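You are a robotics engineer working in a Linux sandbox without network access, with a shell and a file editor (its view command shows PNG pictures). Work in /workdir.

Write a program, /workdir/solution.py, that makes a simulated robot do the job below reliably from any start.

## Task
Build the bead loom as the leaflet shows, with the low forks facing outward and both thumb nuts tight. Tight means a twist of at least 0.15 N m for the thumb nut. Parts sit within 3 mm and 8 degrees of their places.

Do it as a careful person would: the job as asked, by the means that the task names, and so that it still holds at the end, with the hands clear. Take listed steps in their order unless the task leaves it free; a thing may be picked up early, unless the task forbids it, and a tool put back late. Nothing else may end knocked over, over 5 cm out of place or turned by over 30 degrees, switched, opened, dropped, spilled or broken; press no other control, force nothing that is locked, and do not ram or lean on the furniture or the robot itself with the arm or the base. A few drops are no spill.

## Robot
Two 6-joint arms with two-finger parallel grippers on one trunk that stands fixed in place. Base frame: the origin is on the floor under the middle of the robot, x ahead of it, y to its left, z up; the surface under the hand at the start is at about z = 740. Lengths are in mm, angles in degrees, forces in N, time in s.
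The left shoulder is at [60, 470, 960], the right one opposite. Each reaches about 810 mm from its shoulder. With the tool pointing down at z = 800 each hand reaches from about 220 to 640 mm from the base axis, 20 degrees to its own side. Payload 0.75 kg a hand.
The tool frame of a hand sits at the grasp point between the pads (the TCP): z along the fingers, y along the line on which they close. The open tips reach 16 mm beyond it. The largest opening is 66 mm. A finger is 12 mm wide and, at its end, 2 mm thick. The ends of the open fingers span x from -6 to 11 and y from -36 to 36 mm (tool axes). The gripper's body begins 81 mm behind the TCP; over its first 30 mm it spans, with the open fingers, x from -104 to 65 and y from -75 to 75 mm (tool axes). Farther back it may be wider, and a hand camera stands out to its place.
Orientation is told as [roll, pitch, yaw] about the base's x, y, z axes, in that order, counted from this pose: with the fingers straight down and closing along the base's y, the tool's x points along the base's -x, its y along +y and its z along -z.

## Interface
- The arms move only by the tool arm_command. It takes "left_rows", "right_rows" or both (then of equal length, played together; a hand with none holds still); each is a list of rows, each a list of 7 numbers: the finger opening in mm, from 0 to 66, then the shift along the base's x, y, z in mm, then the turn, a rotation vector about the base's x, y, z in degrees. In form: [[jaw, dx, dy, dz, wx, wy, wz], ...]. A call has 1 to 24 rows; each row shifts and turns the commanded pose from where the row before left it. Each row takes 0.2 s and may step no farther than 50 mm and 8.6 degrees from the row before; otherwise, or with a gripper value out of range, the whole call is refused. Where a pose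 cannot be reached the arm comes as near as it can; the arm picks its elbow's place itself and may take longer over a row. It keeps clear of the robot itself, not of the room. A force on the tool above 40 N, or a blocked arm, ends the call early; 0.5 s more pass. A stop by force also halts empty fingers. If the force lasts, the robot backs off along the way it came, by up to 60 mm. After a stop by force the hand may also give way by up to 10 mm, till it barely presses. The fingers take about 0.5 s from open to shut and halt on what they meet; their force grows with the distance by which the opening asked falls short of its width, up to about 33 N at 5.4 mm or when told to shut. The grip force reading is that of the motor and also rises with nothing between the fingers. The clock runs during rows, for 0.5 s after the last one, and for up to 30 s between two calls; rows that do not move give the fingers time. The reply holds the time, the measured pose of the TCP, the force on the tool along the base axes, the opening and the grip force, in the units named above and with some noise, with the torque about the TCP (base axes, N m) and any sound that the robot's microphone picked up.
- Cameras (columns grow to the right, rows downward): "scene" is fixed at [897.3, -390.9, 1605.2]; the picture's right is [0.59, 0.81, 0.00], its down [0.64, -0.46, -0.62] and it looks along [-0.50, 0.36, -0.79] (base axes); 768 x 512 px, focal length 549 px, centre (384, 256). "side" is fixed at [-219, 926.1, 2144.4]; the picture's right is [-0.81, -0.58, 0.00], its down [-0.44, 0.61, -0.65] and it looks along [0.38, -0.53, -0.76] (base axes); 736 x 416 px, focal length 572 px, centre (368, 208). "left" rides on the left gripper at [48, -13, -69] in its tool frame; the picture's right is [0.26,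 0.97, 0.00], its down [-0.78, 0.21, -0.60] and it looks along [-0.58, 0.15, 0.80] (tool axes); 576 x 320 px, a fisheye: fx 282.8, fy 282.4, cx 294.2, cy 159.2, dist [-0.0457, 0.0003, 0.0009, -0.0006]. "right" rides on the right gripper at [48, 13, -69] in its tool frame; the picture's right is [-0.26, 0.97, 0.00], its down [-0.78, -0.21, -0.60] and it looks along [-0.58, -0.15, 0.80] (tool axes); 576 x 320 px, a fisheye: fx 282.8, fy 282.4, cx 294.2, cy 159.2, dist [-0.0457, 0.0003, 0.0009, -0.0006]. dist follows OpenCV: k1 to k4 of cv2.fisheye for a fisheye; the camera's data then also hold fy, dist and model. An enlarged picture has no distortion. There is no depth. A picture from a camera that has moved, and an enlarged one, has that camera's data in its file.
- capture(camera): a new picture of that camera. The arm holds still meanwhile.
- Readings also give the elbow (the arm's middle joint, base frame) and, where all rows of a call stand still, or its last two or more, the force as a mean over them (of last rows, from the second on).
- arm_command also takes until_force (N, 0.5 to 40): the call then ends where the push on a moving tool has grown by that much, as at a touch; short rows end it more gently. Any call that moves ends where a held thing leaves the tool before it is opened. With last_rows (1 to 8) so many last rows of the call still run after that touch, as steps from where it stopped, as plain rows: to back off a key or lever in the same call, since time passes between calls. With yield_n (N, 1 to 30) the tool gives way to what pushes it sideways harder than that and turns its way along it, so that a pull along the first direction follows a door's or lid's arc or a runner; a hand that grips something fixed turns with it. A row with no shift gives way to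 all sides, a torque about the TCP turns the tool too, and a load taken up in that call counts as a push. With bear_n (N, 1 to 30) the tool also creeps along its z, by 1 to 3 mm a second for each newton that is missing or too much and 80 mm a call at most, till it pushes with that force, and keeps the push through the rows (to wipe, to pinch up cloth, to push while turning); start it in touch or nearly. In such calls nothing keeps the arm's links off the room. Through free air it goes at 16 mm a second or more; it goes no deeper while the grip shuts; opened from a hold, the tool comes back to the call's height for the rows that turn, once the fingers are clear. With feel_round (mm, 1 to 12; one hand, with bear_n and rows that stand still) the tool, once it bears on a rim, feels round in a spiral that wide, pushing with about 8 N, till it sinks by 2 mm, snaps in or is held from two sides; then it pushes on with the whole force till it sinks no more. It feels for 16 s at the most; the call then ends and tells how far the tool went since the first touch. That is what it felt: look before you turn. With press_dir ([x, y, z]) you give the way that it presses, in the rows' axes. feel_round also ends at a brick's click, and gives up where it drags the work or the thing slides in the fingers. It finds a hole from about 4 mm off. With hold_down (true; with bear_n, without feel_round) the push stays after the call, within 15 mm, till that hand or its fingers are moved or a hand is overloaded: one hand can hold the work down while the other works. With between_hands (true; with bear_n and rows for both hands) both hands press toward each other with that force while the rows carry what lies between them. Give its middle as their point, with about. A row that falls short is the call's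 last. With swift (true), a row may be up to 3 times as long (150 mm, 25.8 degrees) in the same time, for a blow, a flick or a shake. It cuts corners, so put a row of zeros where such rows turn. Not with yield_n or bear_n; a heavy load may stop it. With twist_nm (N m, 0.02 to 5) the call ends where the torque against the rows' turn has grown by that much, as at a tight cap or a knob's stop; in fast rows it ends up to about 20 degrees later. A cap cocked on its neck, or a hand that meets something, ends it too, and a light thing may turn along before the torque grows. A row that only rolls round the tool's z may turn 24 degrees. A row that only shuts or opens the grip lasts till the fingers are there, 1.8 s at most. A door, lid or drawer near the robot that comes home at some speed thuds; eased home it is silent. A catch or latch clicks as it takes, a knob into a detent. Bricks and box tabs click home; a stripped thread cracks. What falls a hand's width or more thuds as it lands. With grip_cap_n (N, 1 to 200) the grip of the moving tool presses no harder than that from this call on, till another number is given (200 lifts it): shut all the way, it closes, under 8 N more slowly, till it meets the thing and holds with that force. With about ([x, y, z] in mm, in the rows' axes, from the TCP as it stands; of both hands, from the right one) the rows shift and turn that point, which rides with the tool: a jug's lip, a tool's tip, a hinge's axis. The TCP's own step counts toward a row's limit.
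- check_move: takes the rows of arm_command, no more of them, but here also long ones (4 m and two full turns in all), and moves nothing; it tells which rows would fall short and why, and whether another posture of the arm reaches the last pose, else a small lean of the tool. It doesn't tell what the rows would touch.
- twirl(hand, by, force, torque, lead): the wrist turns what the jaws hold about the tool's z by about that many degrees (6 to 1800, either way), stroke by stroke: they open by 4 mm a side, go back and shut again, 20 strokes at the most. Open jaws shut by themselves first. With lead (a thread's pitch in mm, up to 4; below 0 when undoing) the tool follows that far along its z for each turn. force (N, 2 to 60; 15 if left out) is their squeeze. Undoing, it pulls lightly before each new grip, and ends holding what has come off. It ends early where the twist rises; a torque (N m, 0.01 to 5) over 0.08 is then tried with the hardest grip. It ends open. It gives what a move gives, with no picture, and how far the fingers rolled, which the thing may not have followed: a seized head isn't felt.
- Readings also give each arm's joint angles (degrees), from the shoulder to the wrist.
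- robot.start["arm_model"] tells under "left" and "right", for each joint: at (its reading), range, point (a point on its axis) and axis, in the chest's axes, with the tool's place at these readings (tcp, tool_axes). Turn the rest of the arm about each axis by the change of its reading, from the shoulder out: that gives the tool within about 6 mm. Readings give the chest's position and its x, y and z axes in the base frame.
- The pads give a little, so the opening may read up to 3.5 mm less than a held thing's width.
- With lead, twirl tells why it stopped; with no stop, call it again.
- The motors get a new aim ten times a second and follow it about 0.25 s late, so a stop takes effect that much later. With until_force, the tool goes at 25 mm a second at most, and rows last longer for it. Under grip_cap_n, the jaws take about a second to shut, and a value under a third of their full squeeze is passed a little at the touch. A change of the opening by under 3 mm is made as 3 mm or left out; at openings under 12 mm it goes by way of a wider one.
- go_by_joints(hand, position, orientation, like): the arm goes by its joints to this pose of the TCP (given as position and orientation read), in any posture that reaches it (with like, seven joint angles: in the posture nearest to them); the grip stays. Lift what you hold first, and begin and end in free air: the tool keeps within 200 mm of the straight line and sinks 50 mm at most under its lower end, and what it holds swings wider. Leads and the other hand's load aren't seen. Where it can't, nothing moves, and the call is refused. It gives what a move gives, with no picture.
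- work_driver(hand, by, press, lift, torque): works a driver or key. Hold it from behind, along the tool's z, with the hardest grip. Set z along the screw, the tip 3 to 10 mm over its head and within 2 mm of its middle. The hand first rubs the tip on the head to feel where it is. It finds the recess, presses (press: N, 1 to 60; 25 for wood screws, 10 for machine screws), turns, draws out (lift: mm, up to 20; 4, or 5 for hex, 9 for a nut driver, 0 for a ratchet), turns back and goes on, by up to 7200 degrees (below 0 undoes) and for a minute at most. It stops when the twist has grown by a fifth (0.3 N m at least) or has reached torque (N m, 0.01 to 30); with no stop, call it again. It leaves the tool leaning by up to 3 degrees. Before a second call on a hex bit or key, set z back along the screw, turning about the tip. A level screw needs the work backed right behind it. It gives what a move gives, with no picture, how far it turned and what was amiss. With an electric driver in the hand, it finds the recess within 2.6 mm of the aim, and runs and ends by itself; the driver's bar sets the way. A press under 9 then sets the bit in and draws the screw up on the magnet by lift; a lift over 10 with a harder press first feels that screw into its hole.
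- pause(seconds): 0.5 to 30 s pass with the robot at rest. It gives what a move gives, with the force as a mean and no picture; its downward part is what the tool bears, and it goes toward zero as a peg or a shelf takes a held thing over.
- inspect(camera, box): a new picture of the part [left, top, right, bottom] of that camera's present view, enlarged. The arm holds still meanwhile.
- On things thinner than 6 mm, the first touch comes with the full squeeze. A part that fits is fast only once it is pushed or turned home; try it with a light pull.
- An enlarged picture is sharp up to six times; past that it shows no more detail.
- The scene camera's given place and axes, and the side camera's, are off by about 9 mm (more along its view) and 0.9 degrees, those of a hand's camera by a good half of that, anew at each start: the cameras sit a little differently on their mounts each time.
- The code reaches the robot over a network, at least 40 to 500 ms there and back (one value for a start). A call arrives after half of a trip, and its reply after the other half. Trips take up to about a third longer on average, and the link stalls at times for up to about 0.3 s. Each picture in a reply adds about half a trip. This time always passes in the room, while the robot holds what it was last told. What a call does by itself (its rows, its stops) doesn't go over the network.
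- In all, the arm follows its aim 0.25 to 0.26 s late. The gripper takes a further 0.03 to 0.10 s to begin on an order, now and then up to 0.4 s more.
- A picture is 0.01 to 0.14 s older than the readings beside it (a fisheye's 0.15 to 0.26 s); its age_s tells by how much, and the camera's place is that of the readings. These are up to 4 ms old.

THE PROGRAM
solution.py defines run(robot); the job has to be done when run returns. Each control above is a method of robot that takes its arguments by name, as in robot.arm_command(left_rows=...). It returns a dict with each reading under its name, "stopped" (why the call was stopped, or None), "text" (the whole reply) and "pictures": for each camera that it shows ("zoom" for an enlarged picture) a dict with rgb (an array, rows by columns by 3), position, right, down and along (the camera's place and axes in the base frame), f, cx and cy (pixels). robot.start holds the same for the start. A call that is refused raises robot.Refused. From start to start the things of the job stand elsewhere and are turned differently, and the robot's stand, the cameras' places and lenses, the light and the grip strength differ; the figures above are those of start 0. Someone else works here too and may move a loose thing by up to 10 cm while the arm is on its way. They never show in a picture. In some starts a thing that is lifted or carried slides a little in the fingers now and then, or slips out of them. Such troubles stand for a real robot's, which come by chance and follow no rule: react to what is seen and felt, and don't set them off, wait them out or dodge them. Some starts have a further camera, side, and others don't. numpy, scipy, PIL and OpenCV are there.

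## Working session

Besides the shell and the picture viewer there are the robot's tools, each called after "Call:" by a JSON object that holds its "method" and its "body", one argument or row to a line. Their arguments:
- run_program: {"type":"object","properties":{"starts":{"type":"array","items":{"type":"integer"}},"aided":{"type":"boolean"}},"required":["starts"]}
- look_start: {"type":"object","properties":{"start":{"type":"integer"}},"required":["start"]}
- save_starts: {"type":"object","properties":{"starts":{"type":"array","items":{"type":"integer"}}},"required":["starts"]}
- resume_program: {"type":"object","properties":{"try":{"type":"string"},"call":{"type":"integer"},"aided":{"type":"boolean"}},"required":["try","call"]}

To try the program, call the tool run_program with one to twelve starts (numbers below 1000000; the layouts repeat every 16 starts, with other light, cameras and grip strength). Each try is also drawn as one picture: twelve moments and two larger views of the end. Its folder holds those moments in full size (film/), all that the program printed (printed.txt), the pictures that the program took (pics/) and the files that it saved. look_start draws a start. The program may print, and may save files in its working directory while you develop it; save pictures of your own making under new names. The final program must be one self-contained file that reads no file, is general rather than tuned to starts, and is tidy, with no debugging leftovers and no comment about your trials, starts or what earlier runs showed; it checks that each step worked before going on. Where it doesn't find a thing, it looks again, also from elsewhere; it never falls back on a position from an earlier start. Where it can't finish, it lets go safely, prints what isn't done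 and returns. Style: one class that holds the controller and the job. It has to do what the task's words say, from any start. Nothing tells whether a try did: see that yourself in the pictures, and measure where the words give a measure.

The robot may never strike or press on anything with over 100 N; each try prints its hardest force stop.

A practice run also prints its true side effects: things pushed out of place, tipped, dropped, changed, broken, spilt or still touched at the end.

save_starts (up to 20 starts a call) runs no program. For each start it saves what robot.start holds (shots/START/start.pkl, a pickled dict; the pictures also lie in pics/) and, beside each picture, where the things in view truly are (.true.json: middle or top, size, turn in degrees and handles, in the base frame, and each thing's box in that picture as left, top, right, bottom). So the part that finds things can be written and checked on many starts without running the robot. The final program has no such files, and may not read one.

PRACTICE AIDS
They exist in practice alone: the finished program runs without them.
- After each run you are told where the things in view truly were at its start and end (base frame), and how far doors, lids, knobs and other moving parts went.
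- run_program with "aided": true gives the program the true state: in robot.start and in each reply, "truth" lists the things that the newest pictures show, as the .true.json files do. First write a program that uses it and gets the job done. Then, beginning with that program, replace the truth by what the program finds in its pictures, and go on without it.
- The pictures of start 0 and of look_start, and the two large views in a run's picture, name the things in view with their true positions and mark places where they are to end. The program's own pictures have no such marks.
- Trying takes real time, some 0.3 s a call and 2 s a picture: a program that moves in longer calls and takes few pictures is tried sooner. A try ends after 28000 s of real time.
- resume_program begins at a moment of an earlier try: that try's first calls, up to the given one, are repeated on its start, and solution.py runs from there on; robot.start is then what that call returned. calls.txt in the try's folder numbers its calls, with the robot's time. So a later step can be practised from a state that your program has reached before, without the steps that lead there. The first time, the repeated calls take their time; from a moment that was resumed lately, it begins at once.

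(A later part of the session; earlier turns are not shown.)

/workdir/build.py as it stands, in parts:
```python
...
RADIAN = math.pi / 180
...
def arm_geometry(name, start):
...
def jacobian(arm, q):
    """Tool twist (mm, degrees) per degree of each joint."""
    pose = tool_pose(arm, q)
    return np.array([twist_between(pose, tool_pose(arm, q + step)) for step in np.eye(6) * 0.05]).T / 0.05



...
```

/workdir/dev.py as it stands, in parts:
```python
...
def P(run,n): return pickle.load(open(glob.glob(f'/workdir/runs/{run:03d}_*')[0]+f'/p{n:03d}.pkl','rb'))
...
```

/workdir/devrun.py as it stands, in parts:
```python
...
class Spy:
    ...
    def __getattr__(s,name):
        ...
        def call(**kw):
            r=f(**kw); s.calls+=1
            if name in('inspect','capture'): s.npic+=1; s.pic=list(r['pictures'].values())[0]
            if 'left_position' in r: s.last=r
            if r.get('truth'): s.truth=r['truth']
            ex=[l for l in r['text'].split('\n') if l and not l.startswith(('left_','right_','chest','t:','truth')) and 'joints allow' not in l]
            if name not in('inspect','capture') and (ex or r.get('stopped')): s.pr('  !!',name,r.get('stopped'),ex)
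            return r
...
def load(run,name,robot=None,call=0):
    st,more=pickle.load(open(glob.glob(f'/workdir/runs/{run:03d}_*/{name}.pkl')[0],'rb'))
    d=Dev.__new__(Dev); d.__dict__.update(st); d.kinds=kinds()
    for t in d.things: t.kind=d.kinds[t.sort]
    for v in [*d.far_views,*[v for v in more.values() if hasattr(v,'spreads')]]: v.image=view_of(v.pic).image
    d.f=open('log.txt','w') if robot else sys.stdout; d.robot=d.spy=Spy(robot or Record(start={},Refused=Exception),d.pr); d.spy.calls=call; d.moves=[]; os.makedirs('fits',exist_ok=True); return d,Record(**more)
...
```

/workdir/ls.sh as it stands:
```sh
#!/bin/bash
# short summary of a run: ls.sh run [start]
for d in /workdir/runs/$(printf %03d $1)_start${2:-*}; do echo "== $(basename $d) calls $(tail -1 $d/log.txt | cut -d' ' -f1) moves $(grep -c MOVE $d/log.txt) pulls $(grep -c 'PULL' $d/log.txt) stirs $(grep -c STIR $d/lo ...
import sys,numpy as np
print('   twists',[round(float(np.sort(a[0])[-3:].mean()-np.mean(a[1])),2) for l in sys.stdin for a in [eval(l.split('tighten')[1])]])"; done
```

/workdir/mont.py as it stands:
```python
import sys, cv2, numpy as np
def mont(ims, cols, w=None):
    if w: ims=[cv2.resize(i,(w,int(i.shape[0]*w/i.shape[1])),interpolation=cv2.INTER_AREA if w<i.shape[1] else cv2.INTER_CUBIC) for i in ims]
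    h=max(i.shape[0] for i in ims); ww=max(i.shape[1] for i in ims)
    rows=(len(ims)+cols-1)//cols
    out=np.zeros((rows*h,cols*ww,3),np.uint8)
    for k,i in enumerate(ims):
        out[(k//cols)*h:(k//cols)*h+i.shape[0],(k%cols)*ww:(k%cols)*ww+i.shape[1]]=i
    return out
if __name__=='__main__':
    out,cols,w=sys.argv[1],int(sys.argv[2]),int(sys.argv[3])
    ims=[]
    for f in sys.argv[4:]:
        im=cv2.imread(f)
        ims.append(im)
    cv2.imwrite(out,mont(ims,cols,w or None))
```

```bash
cd /workdir; ./ls.sh 41; grep -v " match \|RECOG\| fit" runs/041_start22/log.txt | cut -c1-200 | head -40
```

```text
== 041_start18 calls [978] moves 17 pulls 2 stirs 1
[978] REPORT The loom is built.
   twists [0.23, 0.2, 0.3, 0.31]
== 041_start19 calls [923] moves 16 pulls 1 stirs 5
[258] REPORT Setback: the grip on the thumb nut missed.
[923] REPORT The loom is built.
   twists [0.26, 0.24, 0.36, 0.38]
== 041_start20 calls [813] moves 8 pulls 1 stirs 1
[121]   !! arm_command stopped in row 2 (left hand): the force on the tool passed its limit at 40 N (the readings are from after the stop); the commanded pose is now the 
[122]   !! go_by_joints None ['stops so far: 1, the hardest at 40 N']
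[122] REPORT Setback: the arm was stopped.
[123]   !! arm_command None ['stops so far: 1, the hardest at 40 N']
[124]   !! arm_command None ['stops so far: 1, the hardest at 40 N']
[125]   !! arm_command None ['stops so far: 1, the hardest at 40 N']
[126]   !! arm_command None ['stops so far: 1, the hardest at 40 N']
[127]   !! go_by_joints None ['stops so far: 1, the hardest at 40 N']
[128]   !! arm_command None ['stops so far: 1, the hardest at 40 N']
[129]   !! arm_command None ['stops so far: 1, the hardest at 40 N']
[131]   !! arm_command None ['stops so far: 1, the hardest at 40 N']
[132]   !! arm_command None ['stops so far: 1, the hardest at 40 N']
[133]   !! arm_command None ['stops so far: 1, the hardest at 40 N']
[134]   !! arm_command None ['stops so far: 1, the hardest at 40 N']
[135]   !! arm_command None ['stops so far: 1, the hardest at 40 N']
[136]   !! arm_command None ['stops so far: 1, the hardest at 40 N']
[137]   !! arm_command None ['stops so far: 1, the hardest at 40 N']
[138]   !! arm_command None ['stops so far: 1, the hardest at 40 N']
[139]   !! arm_command None ['stops so far: 1, the hardest at 40 N']
[140]   !! arm_command None ['stops so far: 1, the hardest at 40 N']
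[141]   !! arm_command None ['stops so far: 1, the hardest at 40 N']
[143]   !! arm_command None ['stops so far: 1, the hardest at 40 N']
[145]   !! arm_command None ['stops so far: 1, the hardest at 40 N']
[146]   !! arm_command None ['stops so far: 1, the hardest at 40 N']
[147]   !! arm_command None ['stops so far: 1, the hardest at 40 N']
[148]   !! arm_command None ['stops so far: 1, the hardest at 40 N']
[149]   !! arm_command None ['stops so far: 1, the hardest at 40 N']
[150]   !! arm_command None ['stops so far: 1, the hardest at 40 N']
[151]   !! arm_command None ['stops so far: 1, the hardest at 40 N']
[152]   !! arm_command None ['stops so far: 1, the hardest at 40 N']
[153]   !! arm_command None ['stops so far: 1, the hardest at 40 N']
[154]   !! arm_command None ['stops so far: 1, the hardest at 40 N']
[155]   !! arm_command None ['stops so far: 1, the hardest at 40 N']
[156]   !! arm_command None ['stops so far: 1, the hardest at 40 N']
[157]   !! arm_command None ['stops so far: 1, the hardest at 40 N']
[158]   !! arm_command None ['stops so far: 1, the hardest at 40 N']
[159]   !! arm_command None ['stops so far: 1, the hardest at 40 N']
[160]   !! arm_command None ['stops so far: 1, the hardest at 40 N']
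[161]   !! arm_command None ['stops so far: 1, the hardest at 40 N']
[162]   !! arm_command None ['stops so far: 1, the hardest at 40 N']
[163]   !! arm_command None ['stops so far: 1, the hardest at 40 N']
[164]   !! arm_command None ['stops so far: 1, the hardest at 40 N']
[165]   !! arm_command None ['stops so far: 1, the hardest at 40 N']
[167]   !! arm_command None ['stops so far: 1, the hardest at 40 N']
[168]   !! arm_command None ['stops so far: 1, the hardest at 40 N']
[169]   !! arm_command None ['stops so far: 1, the hardest at 40 N']
[171]   !! arm_command None ['stops so far: 1, the hardest at 40 N']
[172]   !! arm_command None ['stops so far: 1, the hardest at 40 N']
[173]   !! arm_command None ['stops so far: 1, the hardest at 40 N']
[174]   !! arm_command None ['stops so far: 1, the hardest at 40 N']
[175]   !! arm_command None ['stops so far: 1, the hardest at 40 N']
[176]   !! arm_command None ['stops so far: 1, the hardest at 40 N']
[177]   !! arm_command None ['stops so far: 1, the hardest at 40 N']
[178]   !! arm_command None ['stops so far: 1, the hardest at 40 N']
[179]   !! arm_command None ['stops so far: 1, the hardest at 40 N']
[180]   !! arm_command None ['stops so far: 1, the hardest at 40 N']
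[181]   !! arm_command None ['stops so far: 1, the hardest at 40 N']
[182]   !! arm_command None ['stops so far: 1, the hardest at 40 N']
[184]   !! arm_command None ['stops so far: 1, the hardest at 40 N']
[186]   !! arm_command None ['stops so far: 1, the hardest at 40 N']
[187]   !! arm_command None ['stops so far: 1, the hardest at 40 N']
[188]   !! arm_command None ['stops so far: 1, the hardest at 40 N']
[189]   !! arm_command None ['stops so far: 1, the hardest at 40 N']
[190]   !! arm_command None ['stops so far: 1, the hardest at 40 N']
[191]   !! arm_command None ['stops so far: 1, the hardest at 40 N']
[192]   !! arm_command None ['stops so far: 1, the hardest at 40 N']
[193]   !! arm_command None ['stops so far: 1, the hardest at 40 N']
[194]   !! arm_command None ['stops so far: 1, the hardest at 40 N']
[195]   !! arm_command None ['stops so far: 1, the hardest at 40 N']
[196]   !! arm_command None ['stops so far: 1, the hardest at 40 N']
[197]   !! arm_command None ['stops so far: 1, the hardest at 40 N']
[198]   !! arm_command None ['stops so far: 1, the hardest at 40 N']
[199]   !! arm_command None ['stops so far: 1, the hardest at 40 N']
[200]   !! arm_command None ['stops so far: 1, the hardest at 40 N']
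[201]   !! arm_command None ['stops so far: 1, the hardest at 40 N']
[202]   !! arm_command None ['stops so far: 1, the hardest at 40 N']
[203]   !! arm_command None ['stops so far: 1, the hardest at 40 N']
[204]   !! arm_command None ['stops so far: 1, the hardest at 40 N']
[205]   !! arm_command None ['stops so far: 1, the hardest at 40 N']
[206]   !! arm_command None ['stops so far: 1, the hardest at 40 N']
[207]   !! arm_command None ['stops so far: 1, the hardest at 40 N']
[208]   !! arm_command None ['stops so far: 1, the hardest at 40 N']
[210]   !! arm_command None ['stops so far: 1, the hardest at 40 N']
[211]   !! arm_command None ['stops so far: 1, the hardest at 40 N']
[212]   !! arm_command None ['stops so far: 1, the hardest at 40 N']
[214]   !! arm_command None ['stops so far: 1, the hardest at 40 N']
[215]   !! arm_command None ['stops so far: 1, the hardest at 40 N']
[216]   !! arm_command None ['stops so far: 1, the hardest at 40 N']
[217]   !! arm_command None ['stops so far: 1, the hardest at 40 N']
[218]   !! arm_command None ['stops so far: 1, the hardest at 40 N']
[219]   !! arm_command None ['stops so far: 1, the hardest at 40 N']
[220]   !! arm_command None ['stops so far: 1, the hardest at 40 N']
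[221]   !! arm_command None ['stops so far: 1, the hardest at 40 N']
[222]   !! arm_command None ['stops so far: 1, the hardest at 40 N']
[223]   !! arm_command None ['stops so far: 1, the hardest at 40 N']
[224]   !! arm_command None ['stops so far: 1, the hardest at 40 N']
[226]   !! arm_command None ['stops so far: 1, the hardest at 40 N']
[228]   !! arm_command None ['stops so far: 1, the hardest at 40 N']
[229]   !! arm_command None ['stops so far: 1, the hardest at 40 N']
[230]   !! arm_command None ['stops so far: 1, the hardest at 40 N']
[231]   !! arm_command None ['stops so far: 1, the hardest at 40 N']
[232]   !! arm_command None ['stops so far: 1, the hardest at 40 N']
[233]   !! arm_command None ['stops so far: 1, the hardest at 40 N']
[234]   !! arm_command None ['stops so far: 1, the hardest at 40 N']
[235]   !! arm_command None ['stops so far: 1, the hardest at 40 N']
[236]   !! arm_command None ['stops so far: 1, the hardest at 40 N']
[237]   !! arm_command None ['stops so far: 1, the hardest at 40 N']
[238]   !! arm_command None ['stops so far: 1, the hardest at 40 N']
[239]   !! arm_command None ['stops so far: 1, the hardest at 40 N']
[240]   !! arm_command None ['stops so far: 1, the hardest at 40 N']
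[241]   !! arm_command None ['stops so far: 1, the hardest at 40 N']
[242]   !! arm_command None ['stops so far: 1, the hardest at 40 N']
[243]   !! arm_command None ['stops so far: 1, the hardest at 40 N']
[245]   !! arm_command None ['stops so far: 1, the hardest at 40 N']
[246]   !! arm_command None ['stops so far: 1, the hardest at 40 N']
[247]   !! arm_command None ['stops so far: 1, the hardest at 40 N']
[248]   !! arm_command None ['stops so far: 1, the hardest at 40 N']
[249]   !! arm_command None ['stops so far: 1, the hardest at 40 N']
[250]   !! arm_command None ['stops so far: 1, the hardest at 40 N']
[251]   !! arm_command None ['stops so far: 1, the hardest at 40 N']
[252]   !! arm_command None ['stops so far: 1, the hardest at 40 N']
[253]   !! arm_command None ['stops so far: 1, the hardest at 40 N']
[255]   !! arm_command None ['stops so far: 1, the hardest at 40 N']
[256]   !! arm_command None ['stops so far: 1, the hardest at 40 N']
[257]   !! arm_command None ['stops so far: 1, the hardest at 40 N']
[258]   !! arm_command None ['stops so far: 1, the hardest at 40 N']
[259]   !! arm_command None ['stops so far: 1, the hardest at 40 N']
[260]   !! arm_command None ['stops so far: 1, the hardest at 40 N']
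[261]   !! arm_command None ['stops so far: 1, the hardest at 40 N']
[262]   !! arm_command None ['stops so far: 1, the hardest at 40 N']
[263]   !! arm_command None ['stops so far: 1, the hardest at 40 N']
[265]   !! arm_command None ['stops so far: 1, the hardest at 40 N']
[266]   !! arm_command None ['stops so far: 1, the hardest at 40 N']
[267]   !! arm_command None ['stops so far: 1, the hardest at 40 N']
[268]   !! arm_command None ['stops so far: 1, the hardest at 40 N']
[269]   !! arm_command None ['stops so far: 1, the hardest at 40 N']
[270]   !! arm_command None ['stops so far: 1, the hardest at 40 N']
[272]   !! arm_command None ['stops so far: 1, the hardest at 40 N']
[273]   !! arm_command None ['stops so far: 1, the hardest at 40 N']
[274]   !! arm_command None ['stops so far: 1, the hardest at 40 N']
[275]   !! arm_command None ['stops so far: 1, the hardest at 40 N']
[276]   !! arm_command None ['stops so far: 1, the hardest at 40 N']
[277]   !! arm_command None ['stops so far: 1, the hardest at 40 N']
[279]   !! arm_command None ['stops so far: 1, the hardest at 40 N']
[280]   !! arm_command None ['stops so far: 1, the hardest at 40 N']
[281]   !! arm_command None ['stops so far: 1, the hardest at 40 N']
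[282]   !! arm_command None ['stops so far: 1, the hardest at 40 N']
[283]   !! arm_command None ['stops so far: 1, the hardest at 40 N']
[284]   !! arm_command None ['stops so far: 1, the hardest at 40 N']
[286]   !! arm_command None ['stops so far: 1, the hardest at 40 N']
[287]   !! arm_command None ['stops so far: 1, the hardest at 40 N']
[288]   !! arm_command None ['stops so far: 1, the hardest at 40 N']
[289]   !! arm_command None ['stops so far: 1, the hardest at 40 N']
[290]   !! arm_command None ['stops so far: 1, the hardest at 40 N']
[291]   !! arm_command None ['stops so far: 1, the hardest at 40 N']
[292]   !! arm_command None ['stops so far: 1, the hardest at 40 N']
[293]   !! arm_command None ['stops so far: 1, the hardest at 40 N']
[294]   !! arm_command None ['stops so far: 1, the hardest at 40 N']
[295]   !! arm_command None ['stops so far: 1, the hardest at 40 N']
[296]   !! arm_command None ['stops so far: 1, the hardest at 40 N']
[298]   !! arm_command None ['stops so far: 1, the hardest at 40 N']
[299]   !! arm_command None ['stops so far: 1, the hardest at 40 N']
[300]   !! arm_command None ['stops so far: 1, the hardest at 40 N']
[301]   !! arm_command None ['stops so far: 1, the hardest at 40 N']
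[302]   !! arm_command None ['stops so far: 1, the hardest at 40 N']
[303]   !! arm_command None ['stops so far: 1, the hardest at 40 N']
[305]   !! arm_command None ['stops so far: 1, the hardest at 40 N']
[306]   !! arm_command None ['stops so far: 1, the hardest at 40 N']
[308]   !! go_by_joints None ['stops so far: 1, the hardest at 40 N']
[309]   !! arm_command None ['stops so far: 1, the hardest at 40 N']
[310]   !! arm_command None ['stops so far: 1, the hardest at 40 N']
[312]   !! arm_command None ['stops so far: 1, the hardest at 40 N']
[313]   !! arm_command None ['stops so far: 1, the hardest at 40 N']
[314]   !! arm_command None ['stops so far: 1, the hardest at 40 N']
[315]   !! arm_command None ['stops so far: 1, the hardest at 40 N']
[316]   !! arm_command None ['stops so far: 1, the hardest at 40 N']
[317]   !! arm_command None ['stops so far: 1, the hardest at 40 N']
[318]   !! arm_command None ['stops so far: 1, the hardest at 40 N']
[319]   !! arm_command None ['stops so far: 1, the hardest at 40 N']
[320]   !! arm_command None ['stops so far: 1, the hardest at 40 N']
[321]   !! arm_command None ['stops so far: 1, the hardest at 40 N']
[322]   !! arm_command None ['stops so far: 1, the hardest at 40 N']
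[323]   !! arm_command None ['stops so far: 1, the hardest at 40 N']
[324]   !! arm_command None ['stops so far: 1, the hardest at 40 N']
[325]   !! arm_command None ['stops so far: 1, the hardest at 40 N']
[326]   !! arm_command None ['stops so far: 1, the hardest at 40 N']
[327]   !! arm_command None ['stops so far: 1, the hardest at 40 N']
[328]   !! arm_command None ['stops so far: 1, the hardest at 40 N']
[329]   !! arm_command None ['stops so far: 1, the hardest at 40 N']
[330]   !! arm_command None ['stops so far: 1, the hardest at 40 N']
[331]   !! arm_command None ['stops so far: 1, the hardest at 40 N']
[332]   !! arm_command None ['stops so far: 1, the hardest at 40 N']
[333]   !! arm_command None ['stops so far: 1, the hardest at 40 N']
[334]   !! arm_command None ['stops so far: 1, the hardest at 40 N']
[335]   !! arm_command None ['stops so far: 1, the hardest at 40 N']
[336]   !! arm_command None ['stops so far: 1, the hardest at 40 N']
[337]   !! arm_command None ['stops so far: 1, the hardest at 40 N']
[339]   !! arm_command None ['stops so far: 1, the hardest at 40 N']
[340]   !! arm_command None ['stops so far: 1, the hardest at 40 N']
[341]   !! arm_command None ['stops so far: 1, the hardest at 40 N']
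[342]   !! arm_command None ['stops so far: 1, the hardest at 40 N']
[343]   !! arm_command None ['stops so far: 1, the hardest at 40 N']
[344]   !! arm_command None ['stops so far: 1, the hardest at 40 N']
[345]   !! arm_command None ['stops so far: 1, the hardest at 40 N']
[346]   !! arm_command None ['stops so far: 1, the hardest at 40 N']
[347]   !! arm_command None ['stops so far: 1, the hardest at 40 N']
[348]   !! arm_command None ['stops so far: 1, the hardest at 40 N']
[349]   !! arm_command None ['stops so far: 1, the hardest at 40 N']
[350]   !! arm_command None ['stops so far: 1, the hardest at 40 N']
[351]   !! arm_command None ['stops so far: 1, the hardest at 40 N']
[352]   !! arm_command None ['stops so far: 1, the hardest at 40 N']
< truncated lines 221-1523 >
...o far: 6, the hardest at 47 N']
[271]   !! arm_command None ['stops so far: 6, the hardest at 47 N']
[272]   !! arm_command None ['stops so far: 6, the hardest at 47 N']
[273]   !! arm_command None ['stops so far: 6, the hardest at 47 N']
[274]   !! arm_command stopped in row 2 (right hand): the force on the tool passed its limit at 40 N (the readings are from after the stop); the commanded pose is now the
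[275]   !! go_by_joints None ['stops so far: 7, the hardest at 47 N']
[275] REPORT Setback: the arm was stopped.
[276]   !! go_by_joints None ['stops so far: 7, the hardest at 47 N']
[277]   !! arm_command None ['stops so far: 7, the hardest at 47 N']
[278]   !! arm_command None ['stops so far: 7, the hardest at 47 N']
[279]   !! arm_command None ['stops so far: 7, the hardest at 47 N']
[280]   !! arm_command None ['stops so far: 7, the hardest at 47 N']
[281]   !! arm_command None ['stops so far: 7, the hardest at 47 N']
[282]   !! arm_command None ['stops so far: 7, the hardest at 47 N']
[284]   !! arm_command None ['stops so far: 7, the hardest at 47 N']
[285]   !! arm_command None ['stops so far: 7, the hardest at 47 N']
[286]   !! arm_command None ['stops so far: 7, the hardest at 47 N']
[287]   !! arm_command None ['stops so far: 7, the hardest at 47 N']
[288]   !! arm_command None ['stops so far: 7, the hardest at 47 N']
[289]   !! arm_command None ['stops so far: 7, the hardest at 47 N']
[290]   !! arm_command None ['stops so far: 7, the hardest at 47 N']
[291]   !! arm_command None ['stops so far: 7, the hardest at 47 N']
[292]   !! arm_command None ['stops so far: 7, the hardest at 47 N']
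[293]   !! arm_command None ['stops so far: 7, the hardest at 47 N']
[294]   !! arm_command None ['stops so far: 7, the hardest at 47 N']
[295]   !! arm_command None ['stops so far: 7, the hardest at 47 N']
[296]   !! arm_command None ['stops so far: 7, the hardest at 47 N']
[297]   !! arm_command None ['stops so far: 7, the hardest at 47 N']
[298]   !! arm_command stopped in row 2 (right hand): the force on the tool passed its limit at 40 N (the readings are from after the stop); the commanded pose is now the
[299]   !! go_by_joints None ['stops so far: 8, the hardest at 47 N']
[299] REPORT Setback: the arm was stopped.
[300]   !! go_by_joints None ['stops so far: 8, the hardest at 47 N']
[301]   !! arm_command None ['stops so far: 8, the hardest at 47 N']
[302]   !! arm_command None ['stops so far: 8, the hardest at 47 N']
[303]   !! arm_command None ['stops so far: 8, the hardest at 47 N']
[304]   !! arm_command None ['stops so far: 8, the hardest at 47 N']
[305]   !! arm_command None ['stops so far: 8, the hardest at 47 N']
[306]   !! arm_command None ['stops so far: 8, the hardest at 47 N']
[308]   !! arm_command None ['stops so far: 8, the hardest at 47 N']
[309]   !! arm_command None ['stops so far: 8, the hardest at 47 N']
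[310]   !! arm_command None ['stops so far: 8, the hardest at 47 N']
[311]   !! arm_command None ['stops so far: 8, the hardest at 47 N']
[312]   !! arm_command None ['stops so far: 8, the hardest at 47 N']
[313]   !! arm_command None ['stops so far: 8, the hardest at 47 N']
[314]   !! arm_command None ['stops so far: 8, the hardest at 47 N']
[315]   !! arm_command None ['stops so far: 8, the hardest at 47 N']
[316]   !! arm_command None ['stops so far: 8, the hardest at 47 N']
[317]   !! arm_command None ['stops so far: 8, the hardest at 47 N']
[318]   !! arm_command None ['stops so far: 8, the hardest at 47 N']
[319]   !! arm_command None ['stops so far: 8, the hardest at 47 N']
[320]   !! arm_command None ['stops so far: 8, the hardest at 47 N']
[321]   !! arm_command None ['stops so far: 8, the hardest at 47 N']
[322]   !! arm_command None ['stops so far: 8, the hardest at 47 N']
[323]   !! arm_command stopped in row 2 (right hand): the force on the tool passed its limit at 40 N (the readings are from after the stop); the commanded pose is now the
[324]   !! go_by_joints None ['stops so far: 9, the hardest at 47 N']
[324] REPORT Setback: the arm was stopped.
[325]   !! go_by_joints None ['stops so far: 9, the hardest at 47 N']
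[326]   !! arm_command None ['stops so far: 9, the hardest at 47 N']
[327]   !! arm_command None ['stops so far: 9, the hardest at 47 N']
[328]   !! arm_command None ['stops so far: 9, the hardest at 47 N']
[329]   !! arm_command None ['stops so far: 9, the hardest at 47 N']
[330]   !! arm_command None ['stops so far: 9, the hardest at 47 N']
[331]   !! arm_command None ['stops so far: 9, the hardest at 47 N']
[333]   !! arm_command None ['stops so far: 9, the hardest at 47 N']
[334]   !! arm_command None ['stops so far: 9, the hardest at 47 N']
[335]   !! arm_command None ['stops so far: 9, the hardest at 47 N']
[336]   !! arm_command None ['stops so far: 9, the hardest at 47 N']
[337]   !! arm_command None ['stops so far: 9, the hardest at 47 N']
[338]   !! arm_command None ['stops so far: 9, the hardest at 47 N']
[339]   !! arm_command None ['stops so far: 9, the hardest at 47 N']
[340]   !! arm_command None ['stops so far: 9, the hardest at 47 N']
[341]   !! arm_command None ['stops so far: 9, the hardest at 47 N']
[342]   !! arm_command None ['stops so far: 9, the hardest at 47 N']
[343]   !! arm_command None ['stops so far: 9, the hardest at 47 N']
[344]   !! arm_command None ['stops so far: 9, the hardest at 47 N']
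[345]   !! arm_command None ['stops so far: 9, the hardest at 47 N']
[346]   !! arm_command None ['stops so far: 9, the hardest at 47 N']
[347]   !! arm_command None ['stops so far: 9, the hardest at 47 N']
[348]   !! arm_command stopped in row 2 (right hand): the force on the tool passed its limit at 40 N (the readings are from after the stop); the commanded pose is now the
[349]   !! go_by_joints None ['stops so far: 10, the hardest at 47 N']
[349] REPORT Setback: the arm was stopped.
[350]   !! go_by_joints None ['stops so far: 10, the hardest at 47 N']
[351]   !! arm_command None ['stops so far: 10, the hardest at 47 N']
[352]   !! arm_command None ['stops so far: 10, the hardest at 47 N']
[353]   !! arm_command None ['stops so far: 10, the hardest at 47 N']
[354]   !! arm_command None ['stops so far: 10, the hardest at 47 N']
[355]   !! arm_command None ['stops so far: 10, the hardest at 47 N']
[356]   !! arm_command None ['stops so far: 10, the hardest at 47 N']
[358]   !! arm_command None ['stops so far: 10, the hardest at 47 N']
[359]   !! arm_command None ['stops so far: 10, the hardest at 47 N']
[360]   !! arm_command None ['stops so far: 10, the hardest at 47 N']
[361]   !! arm_command None ['stops so far: 10, the hardest at 47 N']
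[362]   !! arm_command None ['stops so far: 10, the hardest at 47 N']
[363]   !! arm_command None ['stops so far: 10, the hardest at 47 N']
[364]   !! arm_command None ['stops so far: 10, the hardest at 47 N']
[365]   !! arm_command None ['stops so far: 10, the hardest at 47 N']
[366]   !! arm_command None ['stops so far: 10, the hardest at 47 N']
[367]   !! arm_command None ['stops so far: 10, the hardest at 47 N']
[368]   !! arm_command None ['stops so far: 10, the hardest at 47 N']
[369]   !! arm_command None ['stops so far: 10, the hardest at 47 N']
[370]   !! arm_command None ['stops so far: 10, the hardest at 47 N']
[371]   !! arm_command None ['stops so far: 10, the hardest at 47 N']
[372]   !! arm_command None ['stops so far: 10, the hardest at 47 N']
[373]   !! arm_command stopped in row 2 (right hand): the force on the tool passed its limit at 40 N (the readings are from after the stop); the commanded pose is now the
[374]   !! go_by_joints None ['stops so far: 11, the hardest at 47 N']
[374] REPORT Setback: the arm was stopped.
[375]   !! go_by_joints None ['stops so far: 11, the hardest at 47 N']
[376]   !! arm_command None ['stops so far: 11, the hardest at 47 N']
[377]   !! arm_command None ['stops so far: 11, the hardest at 47 N']
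[378]   !! arm_command None ['stops so far: 11, the hardest at 47 N']
[379]   !! arm_command None ['stops so far: 11, the hardest at 47 N']
[380]   !! arm_command None ['stops so far: 11, the hardest at 47 N']
[381]   !! arm_command None ['stops so far: 11, the hardest at 47 N']
[383]   !! arm_command None ['stops so far: 11, the hardest at 47 N']
[384]   !! arm_command None ['stops so far: 11, the hardest at 47 N']
[385]   !! arm_command None ['stops so far: 11, the hardest at 47 N']
[386]   !! arm_command None ['stops so far: 11, the hardest at 47 N']
[387]   !! arm_command None ['stops so far: 11, the hardest at 47 N']
[388]   !! arm_command None ['stops so far: 11, the hardest at 47 N']
[389]   !! arm_command None ['stops so far: 11, the hardest at 47 N']
[390]   !! arm_command None ['stops so far: 11, the hardest at 47 N']
[391]   !! arm_command None ['stops so far: 11, the hardest at 47 N']
[392]   !! arm_command None ['stops so far: 11, the hardest at 47 N']
[393]   !! arm_command None ['stops so far: 11, the hardest at 47 N']
[394]   !! arm_command None ['stops so far: 11, the hardest at 47 N']
[395]   !! arm_command None ['stops so far: 11, the hardest at 47 N']
[396]   !! arm_command None ['stops so far: 11, the hardest at 47 N']
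[397]   !! arm_command stopped in row 2 (right hand): the force on the tool passed its limit at 40 N (the readings are from after the stop); the commanded pose is now the
[398]   !! go_by_joints None ['stops so far: 12, the hardest at 47 N']
[398] REPORT Setback: the arm was stopped.
[399]   !! go_by_joints None ['stops so far: 12, the hardest at 47 N']
[400]   !! arm_command None ['stops so far: 12, the hardest at 47 N']
[401]   !! arm_command None ['stops so far: 12, the hardest at 47 N']
[402]   !! arm_command None ['stops so far: 12, the hardest at 47 N']
[403]   !! arm_command None ['stops so far: 12, the hardest at 47 N']
[404]   !! arm_command None ['stops so far: 12, the hardest at 47 N']
[405]   !! arm_command None ['stops so far: 12, the hardest at 47 N']
[407]   !! arm_command None ['stops so far: 12, the hardest at 47 N']
[408]   !! arm_command None ['stops so far: 12, the hardest at 47 N']
[409]   !! arm_command None ['stops so far: 12, the hardest at 47 N']
[410]   !! arm_command None ['stops so far: 12, the hardest at 47 N']
[411]   !! arm_command None ['stops so far: 12, the hardest at 47 N']
[412]   !! arm_command None ['stops so far: 12, the hardest at 47 N']
[413]   !! arm_command None ['stops so far: 12, the hardest at 47 N']
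[414]   !! arm_command None ['stops so far: 12, the hardest at 47 N']
[415]   !! arm_command None ['stops so far: 12, the hardest at 47 N']
[416]   !! arm_command None ['stops so far: 12, the hardest at 47 N']
[417]   !! arm_command None ['stops so far: 12, the hardest at 47 N']
[418]   !! arm_command None ['stops so far: 12, the hardest at 47 N']
[419]   !! arm_command None ['stops so far: 12, the hardest at 47 N']
[420]   !! arm_command None ['stops so far: 12, the hardest at 47 N']
[421]   !! arm_command None ['stops so far: 12, the hardest at 47 N']
[422]   !! arm_command stopped in row 2 (right hand): the force on the tool passed its limit at 40 N (the readings are from after the stop); the commanded pose is now the
[423]   !! go_by_joints None ['stops so far: 13, the hardest at 47 N']
[423] REPORT Setback: the arm was stopped.
[424]   !! go_by_joints None ['stops so far: 13, the hardest at 47 N']
[425]   !! arm_command None ['stops so far: 13, the hardest at 47 N']
[426]   !! arm_command None ['stops so far: 13, the hardest at 47 N']
[427]   !! arm_command None ['stops so far: 13, the hardest at 47 N']
[428]   !! arm_command None ['stops so far: 13, the hardest at 47 N']
[429]   !! arm_command None ['stops so far: 13, the hardest at 47 N']
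[429] REPORT Not done: teal spool not in its place; red spool not in its place; nut not in its place; nut not in its place; cup not in its place; upright not in its place
   twists []
== 041_start23 calls [1088] moves 16 pulls 3 stirs 2
[509] REPORT Setback: the grip on the thumb nut missed.
[600] REPORT Setback: the thumb nut has left the fingers.
[1088] REPORT The loom is built.
   twists [0.31, 0.33, 0.29, 0.32, 0.37]
[58] COMPARE bas 4/0 blo 3 cra 4 spo 4 spo 4 nut 3 nut 4 cup 5 upr 3/1 upr 4/1 upr 3/1 upr 3/1 rol 5 rol 5 bar 5 bar 5
[58] PULL left [122.  80.  20.] [468.4 -39.4  18.1] -> [386.8 -31.   45.9]
[68]   settle 11 [ 0.86 11.13] rot [-0.8  0.6  0.1] 4 calls
[75]   lower [ 1.56 -0.9 ] F [-4.8  2.3  5.6] 7 calls
[89]   !! arm_command stopped in row 2 (left hand): the force on the tool passed its limit at 40 N (the readings are from after the stop); the commanded pose is now the measured one ['stops so far: 1,
[90]   !! go_by_joints None ['stops so far: 1, the hardest at 40 N']
[90] REPORT Setback: the arm was stopped.
[91]   !! arm_command None ['stops so far: 1, the hardest at 40 N']
[92]   !! arm_command None ['stops so far: 1, the hardest at 40 N']
[93]   !! arm_command None ['stops so far: 1, the hardest at 40 N']
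[94]   !! arm_command None ['stops so far: 1, the hardest at 40 N']
[95]   !! go_by_joints None ['stops so far: 1, the hardest at 40 N']
[95] PULL left [122.  80.  20.] [441.3 -30.5  27.5] -> [365.1 -11.4  55.9]
[96]   !! arm_command None ['stops so far: 1, the hardest at 40 N']
[97]   !! arm_command None ['stops so far: 1, the hardest at 40 N']
[99]   !! arm_command None ['stops so far: 1, the hardest at 40 N']
[100]   !! arm_command None ['stops so far: 1, the hardest at 40 N']
[101]   !! arm_command None ['stops so far: 1, the hardest at 40 N']
[102]   !! arm_command None ['stops so far: 1, the hardest at 40 N']
[103]   !! arm_command None ['stops so far: 1, the hardest at 40 N']
[104]   !! arm_command None ['stops so far: 1, the hardest at 40 N']
[105]   !! arm_command None ['stops so far: 1, the hardest at 40 N']
[105]   settle 11 [1.06 9.49] rot [ 0.6 -0.   0.4] 5 calls
[106]   !! arm_command None ['stops so far: 1, the hardest at 40 N']
[107]   !! arm_command None ['stops so far: 1, the hardest at 40 N']
[108]   !! arm_command None ['stops so far: 1, the hardest at 40 N']
[109]   !! arm_command None ['stops so far: 1, the hardest at 40 N']
[110]   !! arm_command None ['stops so far: 1, the hardest at 40 N']
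[110]   lower [ 0.65 -0.9 ] F [-4.1  3.9  4.4] 5 calls
[111]   !! arm_command None ['stops so far: 1, the hardest at 40 N']
[112]   !! arm_command None ['stops so far: 1, the hardest at 40 N']
[113]   !! arm_command None ['stops so far: 1, the hardest at 40 N']
[114]   !! arm_command None ['stops so far: 1, the hardest at 40 N']
[115]   !! arm_command None ['stops so far: 1, the hardest at 40 N']
[116]   !! arm_command None ['stops so far: 1, the hardest at 40 N']
[117]   !! arm_command None ['stops so far: 1, the hardest at 40 N']
[118]   !! arm_command None ['stops so far: 1, the hardest at 40 N']
[120]   !! arm_command None ['stops so far: 1, the hardest at 40 N']
[121]   !! arm_command None ['stops so far: 1, the hardest at 40 N']
[122]   !! arm_command None ['stops so far: 1, the hardest at 40 N']
```

```bash
cd /workdir && sed -i "s/l.startswith(('left_','right_','chest','t:','truth'))/l.startswith(('left_','right_','chest','t:','truth','stops so far'))/" devrun.py && sed -i "/None \['stops so far/d" runs/041_*/log.txt && sed -i 's/| cut -c1-170; grep -h tighten/| cut -c1-130 | head -14; grep -h tighten/' ls.sh && grep -v " match \|RECOG\| fit\|settle\|lower" runs/041_start22/log.txt | cut -c1-110 | sed -n 2,24p; for s in 20 21; do echo; grep -v " match \|RECOG\| fit\|settle\|lower\|stroke" runs/041_start$s/log.txt | cut -c1-120 | grep -B2 -A3 "force on the tool"; done; cat t_mv.py
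```

```text
[58] PULL left [122.  80.  20.] [468.4 -39.4  18.1] -> [386.8 -31.   45.9]
[89]   !! arm_command stopped in row 2 (left hand): the force on the tool passed its limit at 40 N (the readin
[90] REPORT Setback: the arm was stopped.
[95] PULL left [122.  80.  20.] [441.3 -30.5  27.5] -> [365.1 -11.4  55.9]
[132]   !! arm_command stopped in row 2 (left hand): the force on the tool passed its limit at 47 N (the readi
[133] REPORT Setback: the arm was stopped.
[138] PULL right [-122.   80.   20.] [366.9  -7.1  54.3] -> [393.1 -51.8  73.3]
[162]   !! arm_command stopped in row 2 (right hand): the arm was blocked (hand on something outside); the com
[163] REPORT Setback: the arm was stopped.
[168] PULL right [-122.   80.   20.] [368.7  -7.   54.4] -> [394.8 -51.8  73.4]
[171] REPORT Setback: the base is not seen where it should be.
[178] PULL right [-122.   80.   20.] [370.4 -19.   62.3] -> [386.1 -51.9  75.6]
[199]   !! arm_command stopped in row 2 (right hand): the arm was blocked (hand on something outside); the com
[200] REPORT Setback: the arm was stopped.
[205] PULL right [-122.   80.   20.] [370.  -19.3  62.4] -> [383.9 -47.2  73.8]
[225]   !! arm_command stopped in row 2 (right hand): the arm was blocked (hand on something outside); the com
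[226] REPORT Setback: the arm was stopped.
[231] PULL right [-122.  -20.   20.] [366.3 -28.7  65.2] -> [390.8 -49.8  74.1]
[249]   !! arm_command stopped in row 2 (right hand): the force on the tool passed its limit at 40 N (the read
[250] REPORT Setback: the arm was stopped.
[255] PULL right [-122.  -20.   20.] [363.6 -39.6  66.4] -> [386.4 -46.8  73.9]
[274]   !! arm_command stopped in row 2 (right hand): the force on the tool passed its limit at 40 N (the read
[275] REPORT Setback: the arm was stopped.

[89] COMPARE bas 2/-0 blo 2 cra 1 spo 3 spo 4 nut 2 nut 2 cup 2 upr 2/-0 upr 3/-0 upr 2/-0 upr 3/-0 rol 1 rol 2 bar 2 ba
[89] PULL left [-122.   80.   20.] [479.1  21.7 -92.1] -> [399.8 -52.7 -80.9]
[121]   !! arm_command stopped in row 2 (left hand): the force on the tool passed its limit at 40 N (the readings are fr
[122] REPORT Setback: the arm was stopped.
[127] MOVE teal spool [623. 135. 740.] left lean -27 w 33 cost 2.4 to seat [-68. -62.  20.]
[166]   sits teal spool True [ 0.7 -0.1  0.2] tilt 0.1

[64] MOVE teal spool [309.  22. 740.] left lean 0 w 33 cost 3.2 to table [309. 175. 740.]
[94] PULL left [-122.  -20.   20.] [ 515.3  -53.7 -103.8] -> [416.9 -43.7 -74.6]
[129]   !! arm_command stopped in row 2 (left hand): the force on the tool passed its limit at 49 N (the readings are fr
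[130] REPORT Setback: the arm was stopped.
[135] PULL left [-122.  -20.   20.] [447.4 -51.5 -81.7] -> [425.7 -85.7 -71.4]
[162]   pulled [425.1 -82.4 -72. ]
from dev import *
L=pickle.load(open(glob.glob(f'runs/{int(sys.argv[1]):03d}_*/log.pkl')[0],'rb'))
a,b=int(sys.argv[2]),int(sys.argv[3]); prev=None
for m in L['moves']:
    if a<=m['call']<=b:
        if prev: print(m['call'],m['T'][:3,3].round(1),*(('daim',(m['aim']-prev['aim']).round(2),'dq',(m['q']-prev['q']).round(2)) if len(sys.argv)>4 else ()),'lag',(m['aim']-m['q']).round(2),m['F'],m['w'])
    prev=m
```

```bash
cd /workdir && sed -i "s#glob.glob(f'runs/{int(sys.argv\[1\]):03d}_\*/log.pkl')\[0\]#glob.glob('runs/0'+sys.argv[1].replace('s','_start')+('' if 's' in sys.argv[1] else '_*')+'/log.pkl')[0]#" t_mv.py && python3 t_mv.py 41s22 74 89; echo; python3 t_mv.py 41s22 240 249; echo; python3 t_mv.py 41s21 112 129; echo; python3 t_mv.py 41s20 110 121
```

```text
74 [555.9  74.5 765.7] lag [-0.01 -0.36 -0.27 -0.12 -0.16  0.09] [-0.9, -0.7, 4.1] 0.0
75 [556.   74.1 765.1] lag [-0.   -0.14 -0.36 -0.23 -0.12  0.07] [-4.8, 2.3, 5.6] 0.0
76 [550.1  78.4 765.6] lag [ 0.45 -0.95  1.19 -0.25  0.15  0.53] [15.4, -10.1, 1.7] 0.0
77 [539.6  85.1 767.1] lag [ 0.95 -0.69  1.04 -0.44  0.4   1.19] [14.9, -9.8, 3.0] 0.0
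78 [529.8  91.1 767.9] lag [ 1.59 -0.25  0.53 -0.4   1.16  1.21] [12.0, -4.2, 2.9] 0.0
79 [521.9  94.6 768. ] lag [ 2.36 -0.38  1.39 -0.52  0.6   1.61] [16.6, -6.9, 5.4] 0.0
80 [508.3  95.3 768.9] lag [2.42 0.09 1.23 0.66 0.38 0.59] [13.1, -3.2, 6.8] 0.0
81 [504.1  97.  769. ] lag [3.2  0.24 1.52 0.09 0.76 1.25] [17.7, -5.3, 8.0] 0.0
82 [502.8  97.2 769.2] lag [3.71 0.51 1.68 0.71 0.9  0.91] [18.1, -4.8, 9.4] 0.0
83 [502.1  97.6 769.3] lag [4.31 0.86 1.82 0.61 0.87 0.79] [15.5, -1.0, 11.3] 0.0
84 [501.8  97.5 769.3] lag [4.87 1.21 2.   0.62 0.74 0.73] [20.0, -2.1, 13.5] 0.0
85 [501.7  97.5 769.3] lag [5.41 1.53 2.28 0.66 0.43 0.67] [19.8, 0.3, 16.7] 0.0
86 [501.6  97.4 769.3] lag [5.98 1.93 2.36 0.52 0.51 1.07] [19.5, 1.9, 21.5] 0.0

240 [ 334.2 -157.6  779.2] lag [-0.16 -0.34 -0.01  0.07 -0.34 -0.18] [-0.9, 0.7, 2.9] 0.0
241 [ 333.3 -156.7  777.1] lag [-0.21 -0.48 -0.11 -0.19 -0.07  0.05] [-0.6, 0.9, 2.5] 0.0
242 [ 334.5 -156.9  775.6] lag [-0.15 -0.39 -0.   -0.05 -0.27 -0.07] [0.8, 0.5, 1.7] 0.0
243 [ 334.5 -157.   773.6] lag [-0.19 -0.31 -0.04  0.14 -0.25 -0.26] [1.3, 0.0, 2.3] 0.0
244 [ 334.6 -157.   770.5] lag [-0.16 -0.4  -0.03  0.13 -0.18 -0.22] [-0.5, 0.2, 2.8] 0.0
245 [ 334.5 -157.1  768.4] lag [-0.15 -0.33 -0.05  0.14 -0.22 -0.32] [0.0, 0.8, 3.7] 0.0
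246 [ 334.6 -157.   765.1] lag [-0.15 -0.46 -0.01  0.13 -0.12 -0.3 ] [0.4, 0.2, 1.9] 0.0
247 [ 334.7 -158.7  763.9] lag [-1.63 -0.06 -1.27 -0.16 -0.48 -0.83] [-12.8, -6.6, 9.0] 0.0
248 [ 334.8 -158.3  763.3] lag [-3.14 -0.01 -1.91 -0.88 -1.56 -0.8 ] [-24.6, -11.2, 12.2] 0.0

112 [498.4  76.  768.2] lag [ 2.45 -0.85  1.35  0.15 -0.52  1.06] [13.7, -7.2, 4.1] 0.0
113 [490.8  76.2 768.8] lag [ 3.04 -0.57  1.27  0.75 -0.1   0.84] [17.1, -6.2, 4.5] 0.0
114 [483.1  76.2 769.6] lag [ 3.82 -0.4   1.61  0.63 -0.33  1.17] [16.5, -5.4, 6.0] 0.0
115 [474.9  75.2 769.6] lag [ 4.37 -0.04  1.47  1.    0.14  0.85] [17.4, -4.4, 8.1] 0.0
116 [460.4  70.4 769.4] lag [ 4.04  0.25  1.64  1.3  -0.74  0.79] [10.0, 1.7, 12.7] 0.0
118 [453.7  69.3 769.5] lag [4.68 0.4  1.85 1.36 0.18 1.03] [18.8, -4.9, 10.0] 0.0
119 [434.   65.1 769.4] lag [ 3.99  0.75  1.9   1.3  -0.67  0.48] [12.1, -0.5, 14.4] 0.0
120 [428.3  65.4 769.4] lag [ 4.73  0.68  2.59  0.99 -0.01  1.41] [17.6, -5.2, 15.2] 0.0
121 [409.6  63.3 769.6] lag [4.11 1.31 2.04 1.16 0.15 0.83] [15.3, -3.8, 17.7] 0.0
122 [408.4  64.1 769.6] lag [4.5  1.43 2.42 1.31 0.55 1.39] [20.8, -8.5, 15.6] 0.0
123 [407.3  64.4 769.7] lag [4.77 1.62 2.72 1.56 0.88 1.12] [22.4, -11.2, 18.4] 0.0
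124 [406.1  64.9 769.9] lag [4.96 1.85 3.   1.78 0.89 1.02] [23.8, -11.1, 20.3] 0.0
125 [406.   65.1 769.9] lag [5.2  2.1  3.25 1.78 1.02 1.24] [25.8, -12.7, 21.2] 0.0
126 [405.9  65.2 770.1] lag [5.45 2.39 3.45 1.78 1.22 1.29] [27.1, -12.6, 23.7] 0.0

110 [539.  131.9 769.1] lag [ 5.54 -0.24  0.61  1.69 -0.3   0.7 ] [14.4, 3.7, 3.0] 0.0
111 [522.  113.5 769.3] lag [ 4.47  0.02  0.73  1.6  -0.62  0.6 ] [12.5, 2.2, 7.8] 0.0
112 [513.3 107.4 769.2] lag [ 4.72  0.29  0.72  1.46 -0.08  0.92] [14.1, 1.8, 10.4] 0.0
114 [498.5  97.  769.4] lag [ 4.4   0.29  1.42  0.99 -0.76  1.22] [12.5, 1.6, 10.1] 0.0
115 [488.6  91.9 769.6] lag [ 4.54  0.65  1.28  1.34 -0.22  1.2 ] [14.1, 0.9, 14.0] 0.0
116 [480.   89.3 769.6] lag [ 5.05  0.99  1.25  1.35 -0.08  1.42] [10.8, 3.8, 15.3] 0.0
117 [478.7  88.5 769.6] lag [ 6.1   0.82  2.21  1.85 -0.37  1.55] [18.2, 0.8, 14.1] 0.0
118 [466.1  84.1 769.5] lag [ 6.16  1.54  1.41  2.03 -0.08  1.19] [17.1, 2.5, 16.8] 0.0
119 [466.1  84.  769.5] lag [7.16 1.83 1.46 2.38 0.25 1.51] [20.0, 3.9, 19.6] 0.0
```

View /workdir/runs/041_start22/film.png

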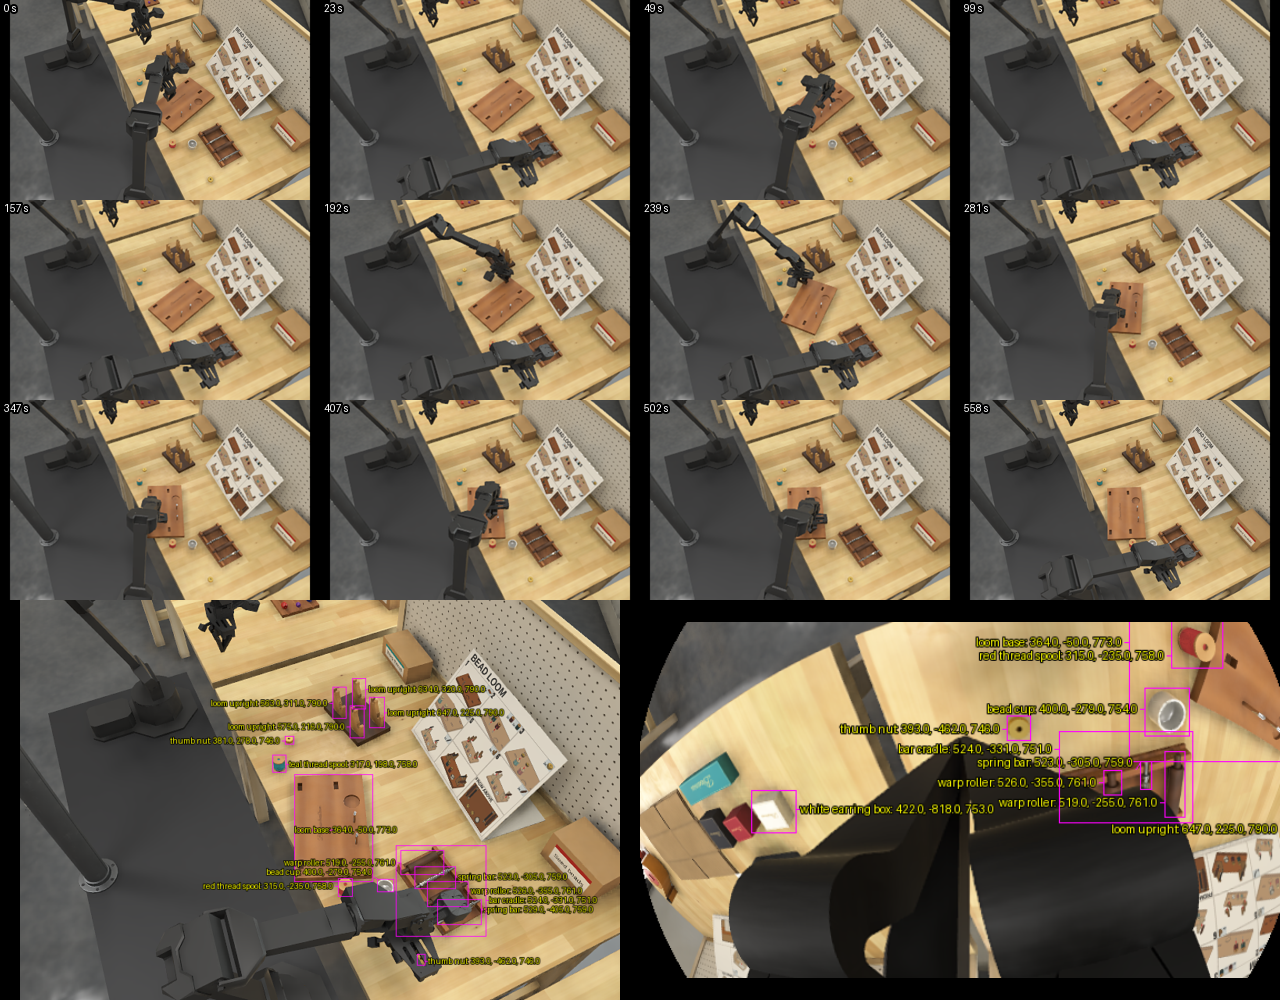

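```bash
cd /workdir && grep -n JOINT_STIFFNESS src/*.py; cat > t_k.py <<'E'
from dev import *
st=pickle.load(open('shots/0/start.pkl','rb')); A={n:arm_geometry(n,st) for n in('left','right')}
for s in (18,20,21,22,23):
    L=pickle.load(open(f'runs/041_start{s}/log.pkl','rb'))['moves']
    for h in A:
        T=[];G=[]
        for m in L:
            if m['h']!=h or m['w']>1 or m['T'][2,3]>800: continue
            J=jacobian(A[h],m['q']); T.append(-(J[:3].T@m['F']/1000/RADIAN+J[3:].T@m['M'])); G.append(m['aim']-m['q'])
        if len(T)<15: continue
        T,G=np.array(T),np.array(G); P=[np.polyfit(G[:,i],T[:,i],1) for i in range(6)]
        print(s,h,len(T),'K',np.array([p[0] for p in P]),'lag0',np.array([-p[1]/p[0] for p in P]),'res',np.array([np.std(T[:,i]-np.polyval(P[i],G[:,i])) for i in range(6)]))
E
python3 t_k.py
```

```text
src/f_class.py:7:JOINT_STIFFNESS = np.array([0.7, 1.6, 2.9, 0.2, 0.6, 0.26])
18 left 49 K [1.33 3.25 3.78 1.44 1.71 0.18] lag0 [-0.07 -1.42 -0.54  0.62 -0.58 -0.74] res [0.37 2.33 1.32 0.3  1.78 0.07]
20 left 28 K [1.2  3.57 4.12 1.25 3.37 0.14] lag0 [-0.04 -1.32 -0.38 -0.23 -0.54  0.13] res [0.31 2.55 1.98 0.23 1.26 0.06]
21 left 50 K [1.21 3.94 3.82 1.45 2.2  0.08] lag0 [ 0.12 -1.36 -0.23 -0.02 -0.55 -0.15] res [0.38 2.7  2.06 0.31 1.96 0.06]
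22 left 59 K [1.28 4.19 4.31 1.13 2.78 0.04] lag0 [ 0.13 -1.29 -0.34 -0.19 -0.39 -0.51] res [0.39 1.48 0.92 0.29 0.73 0.05]
22 right 202 K [1.25 0.57 4.25 1.15 3.31 0.19] lag0 [-0.01 -2.19 -0.34  0.15 -0.12  0.07] res [0.27 0.67 0.77 0.22 0.78 0.08]
23 left 50 K [1.25 3.76 5.77 1.5  2.62 0.12] lag0 [ 0.25 -1.47  0.08 -0.12 -0.89  0.07] res [0.43 2.09 1.86 0.28 1.19 0.07]
23 right 25 K [1.25 3.38 3.8  1.13 3.13 0.14] lag0 [ 0.09 -1.04 -0.17 -0.23 -1.01  0.36] res [0.25 1.69 0.95 0.21 0.82 0.09]
```

```bash
cd /workdir && sed -n '/sits thumb nut True/,$p' runs/041_start20/log.txt | grep -v " far " | cut -c1-175 | head -52
```

```text
(no output)
```

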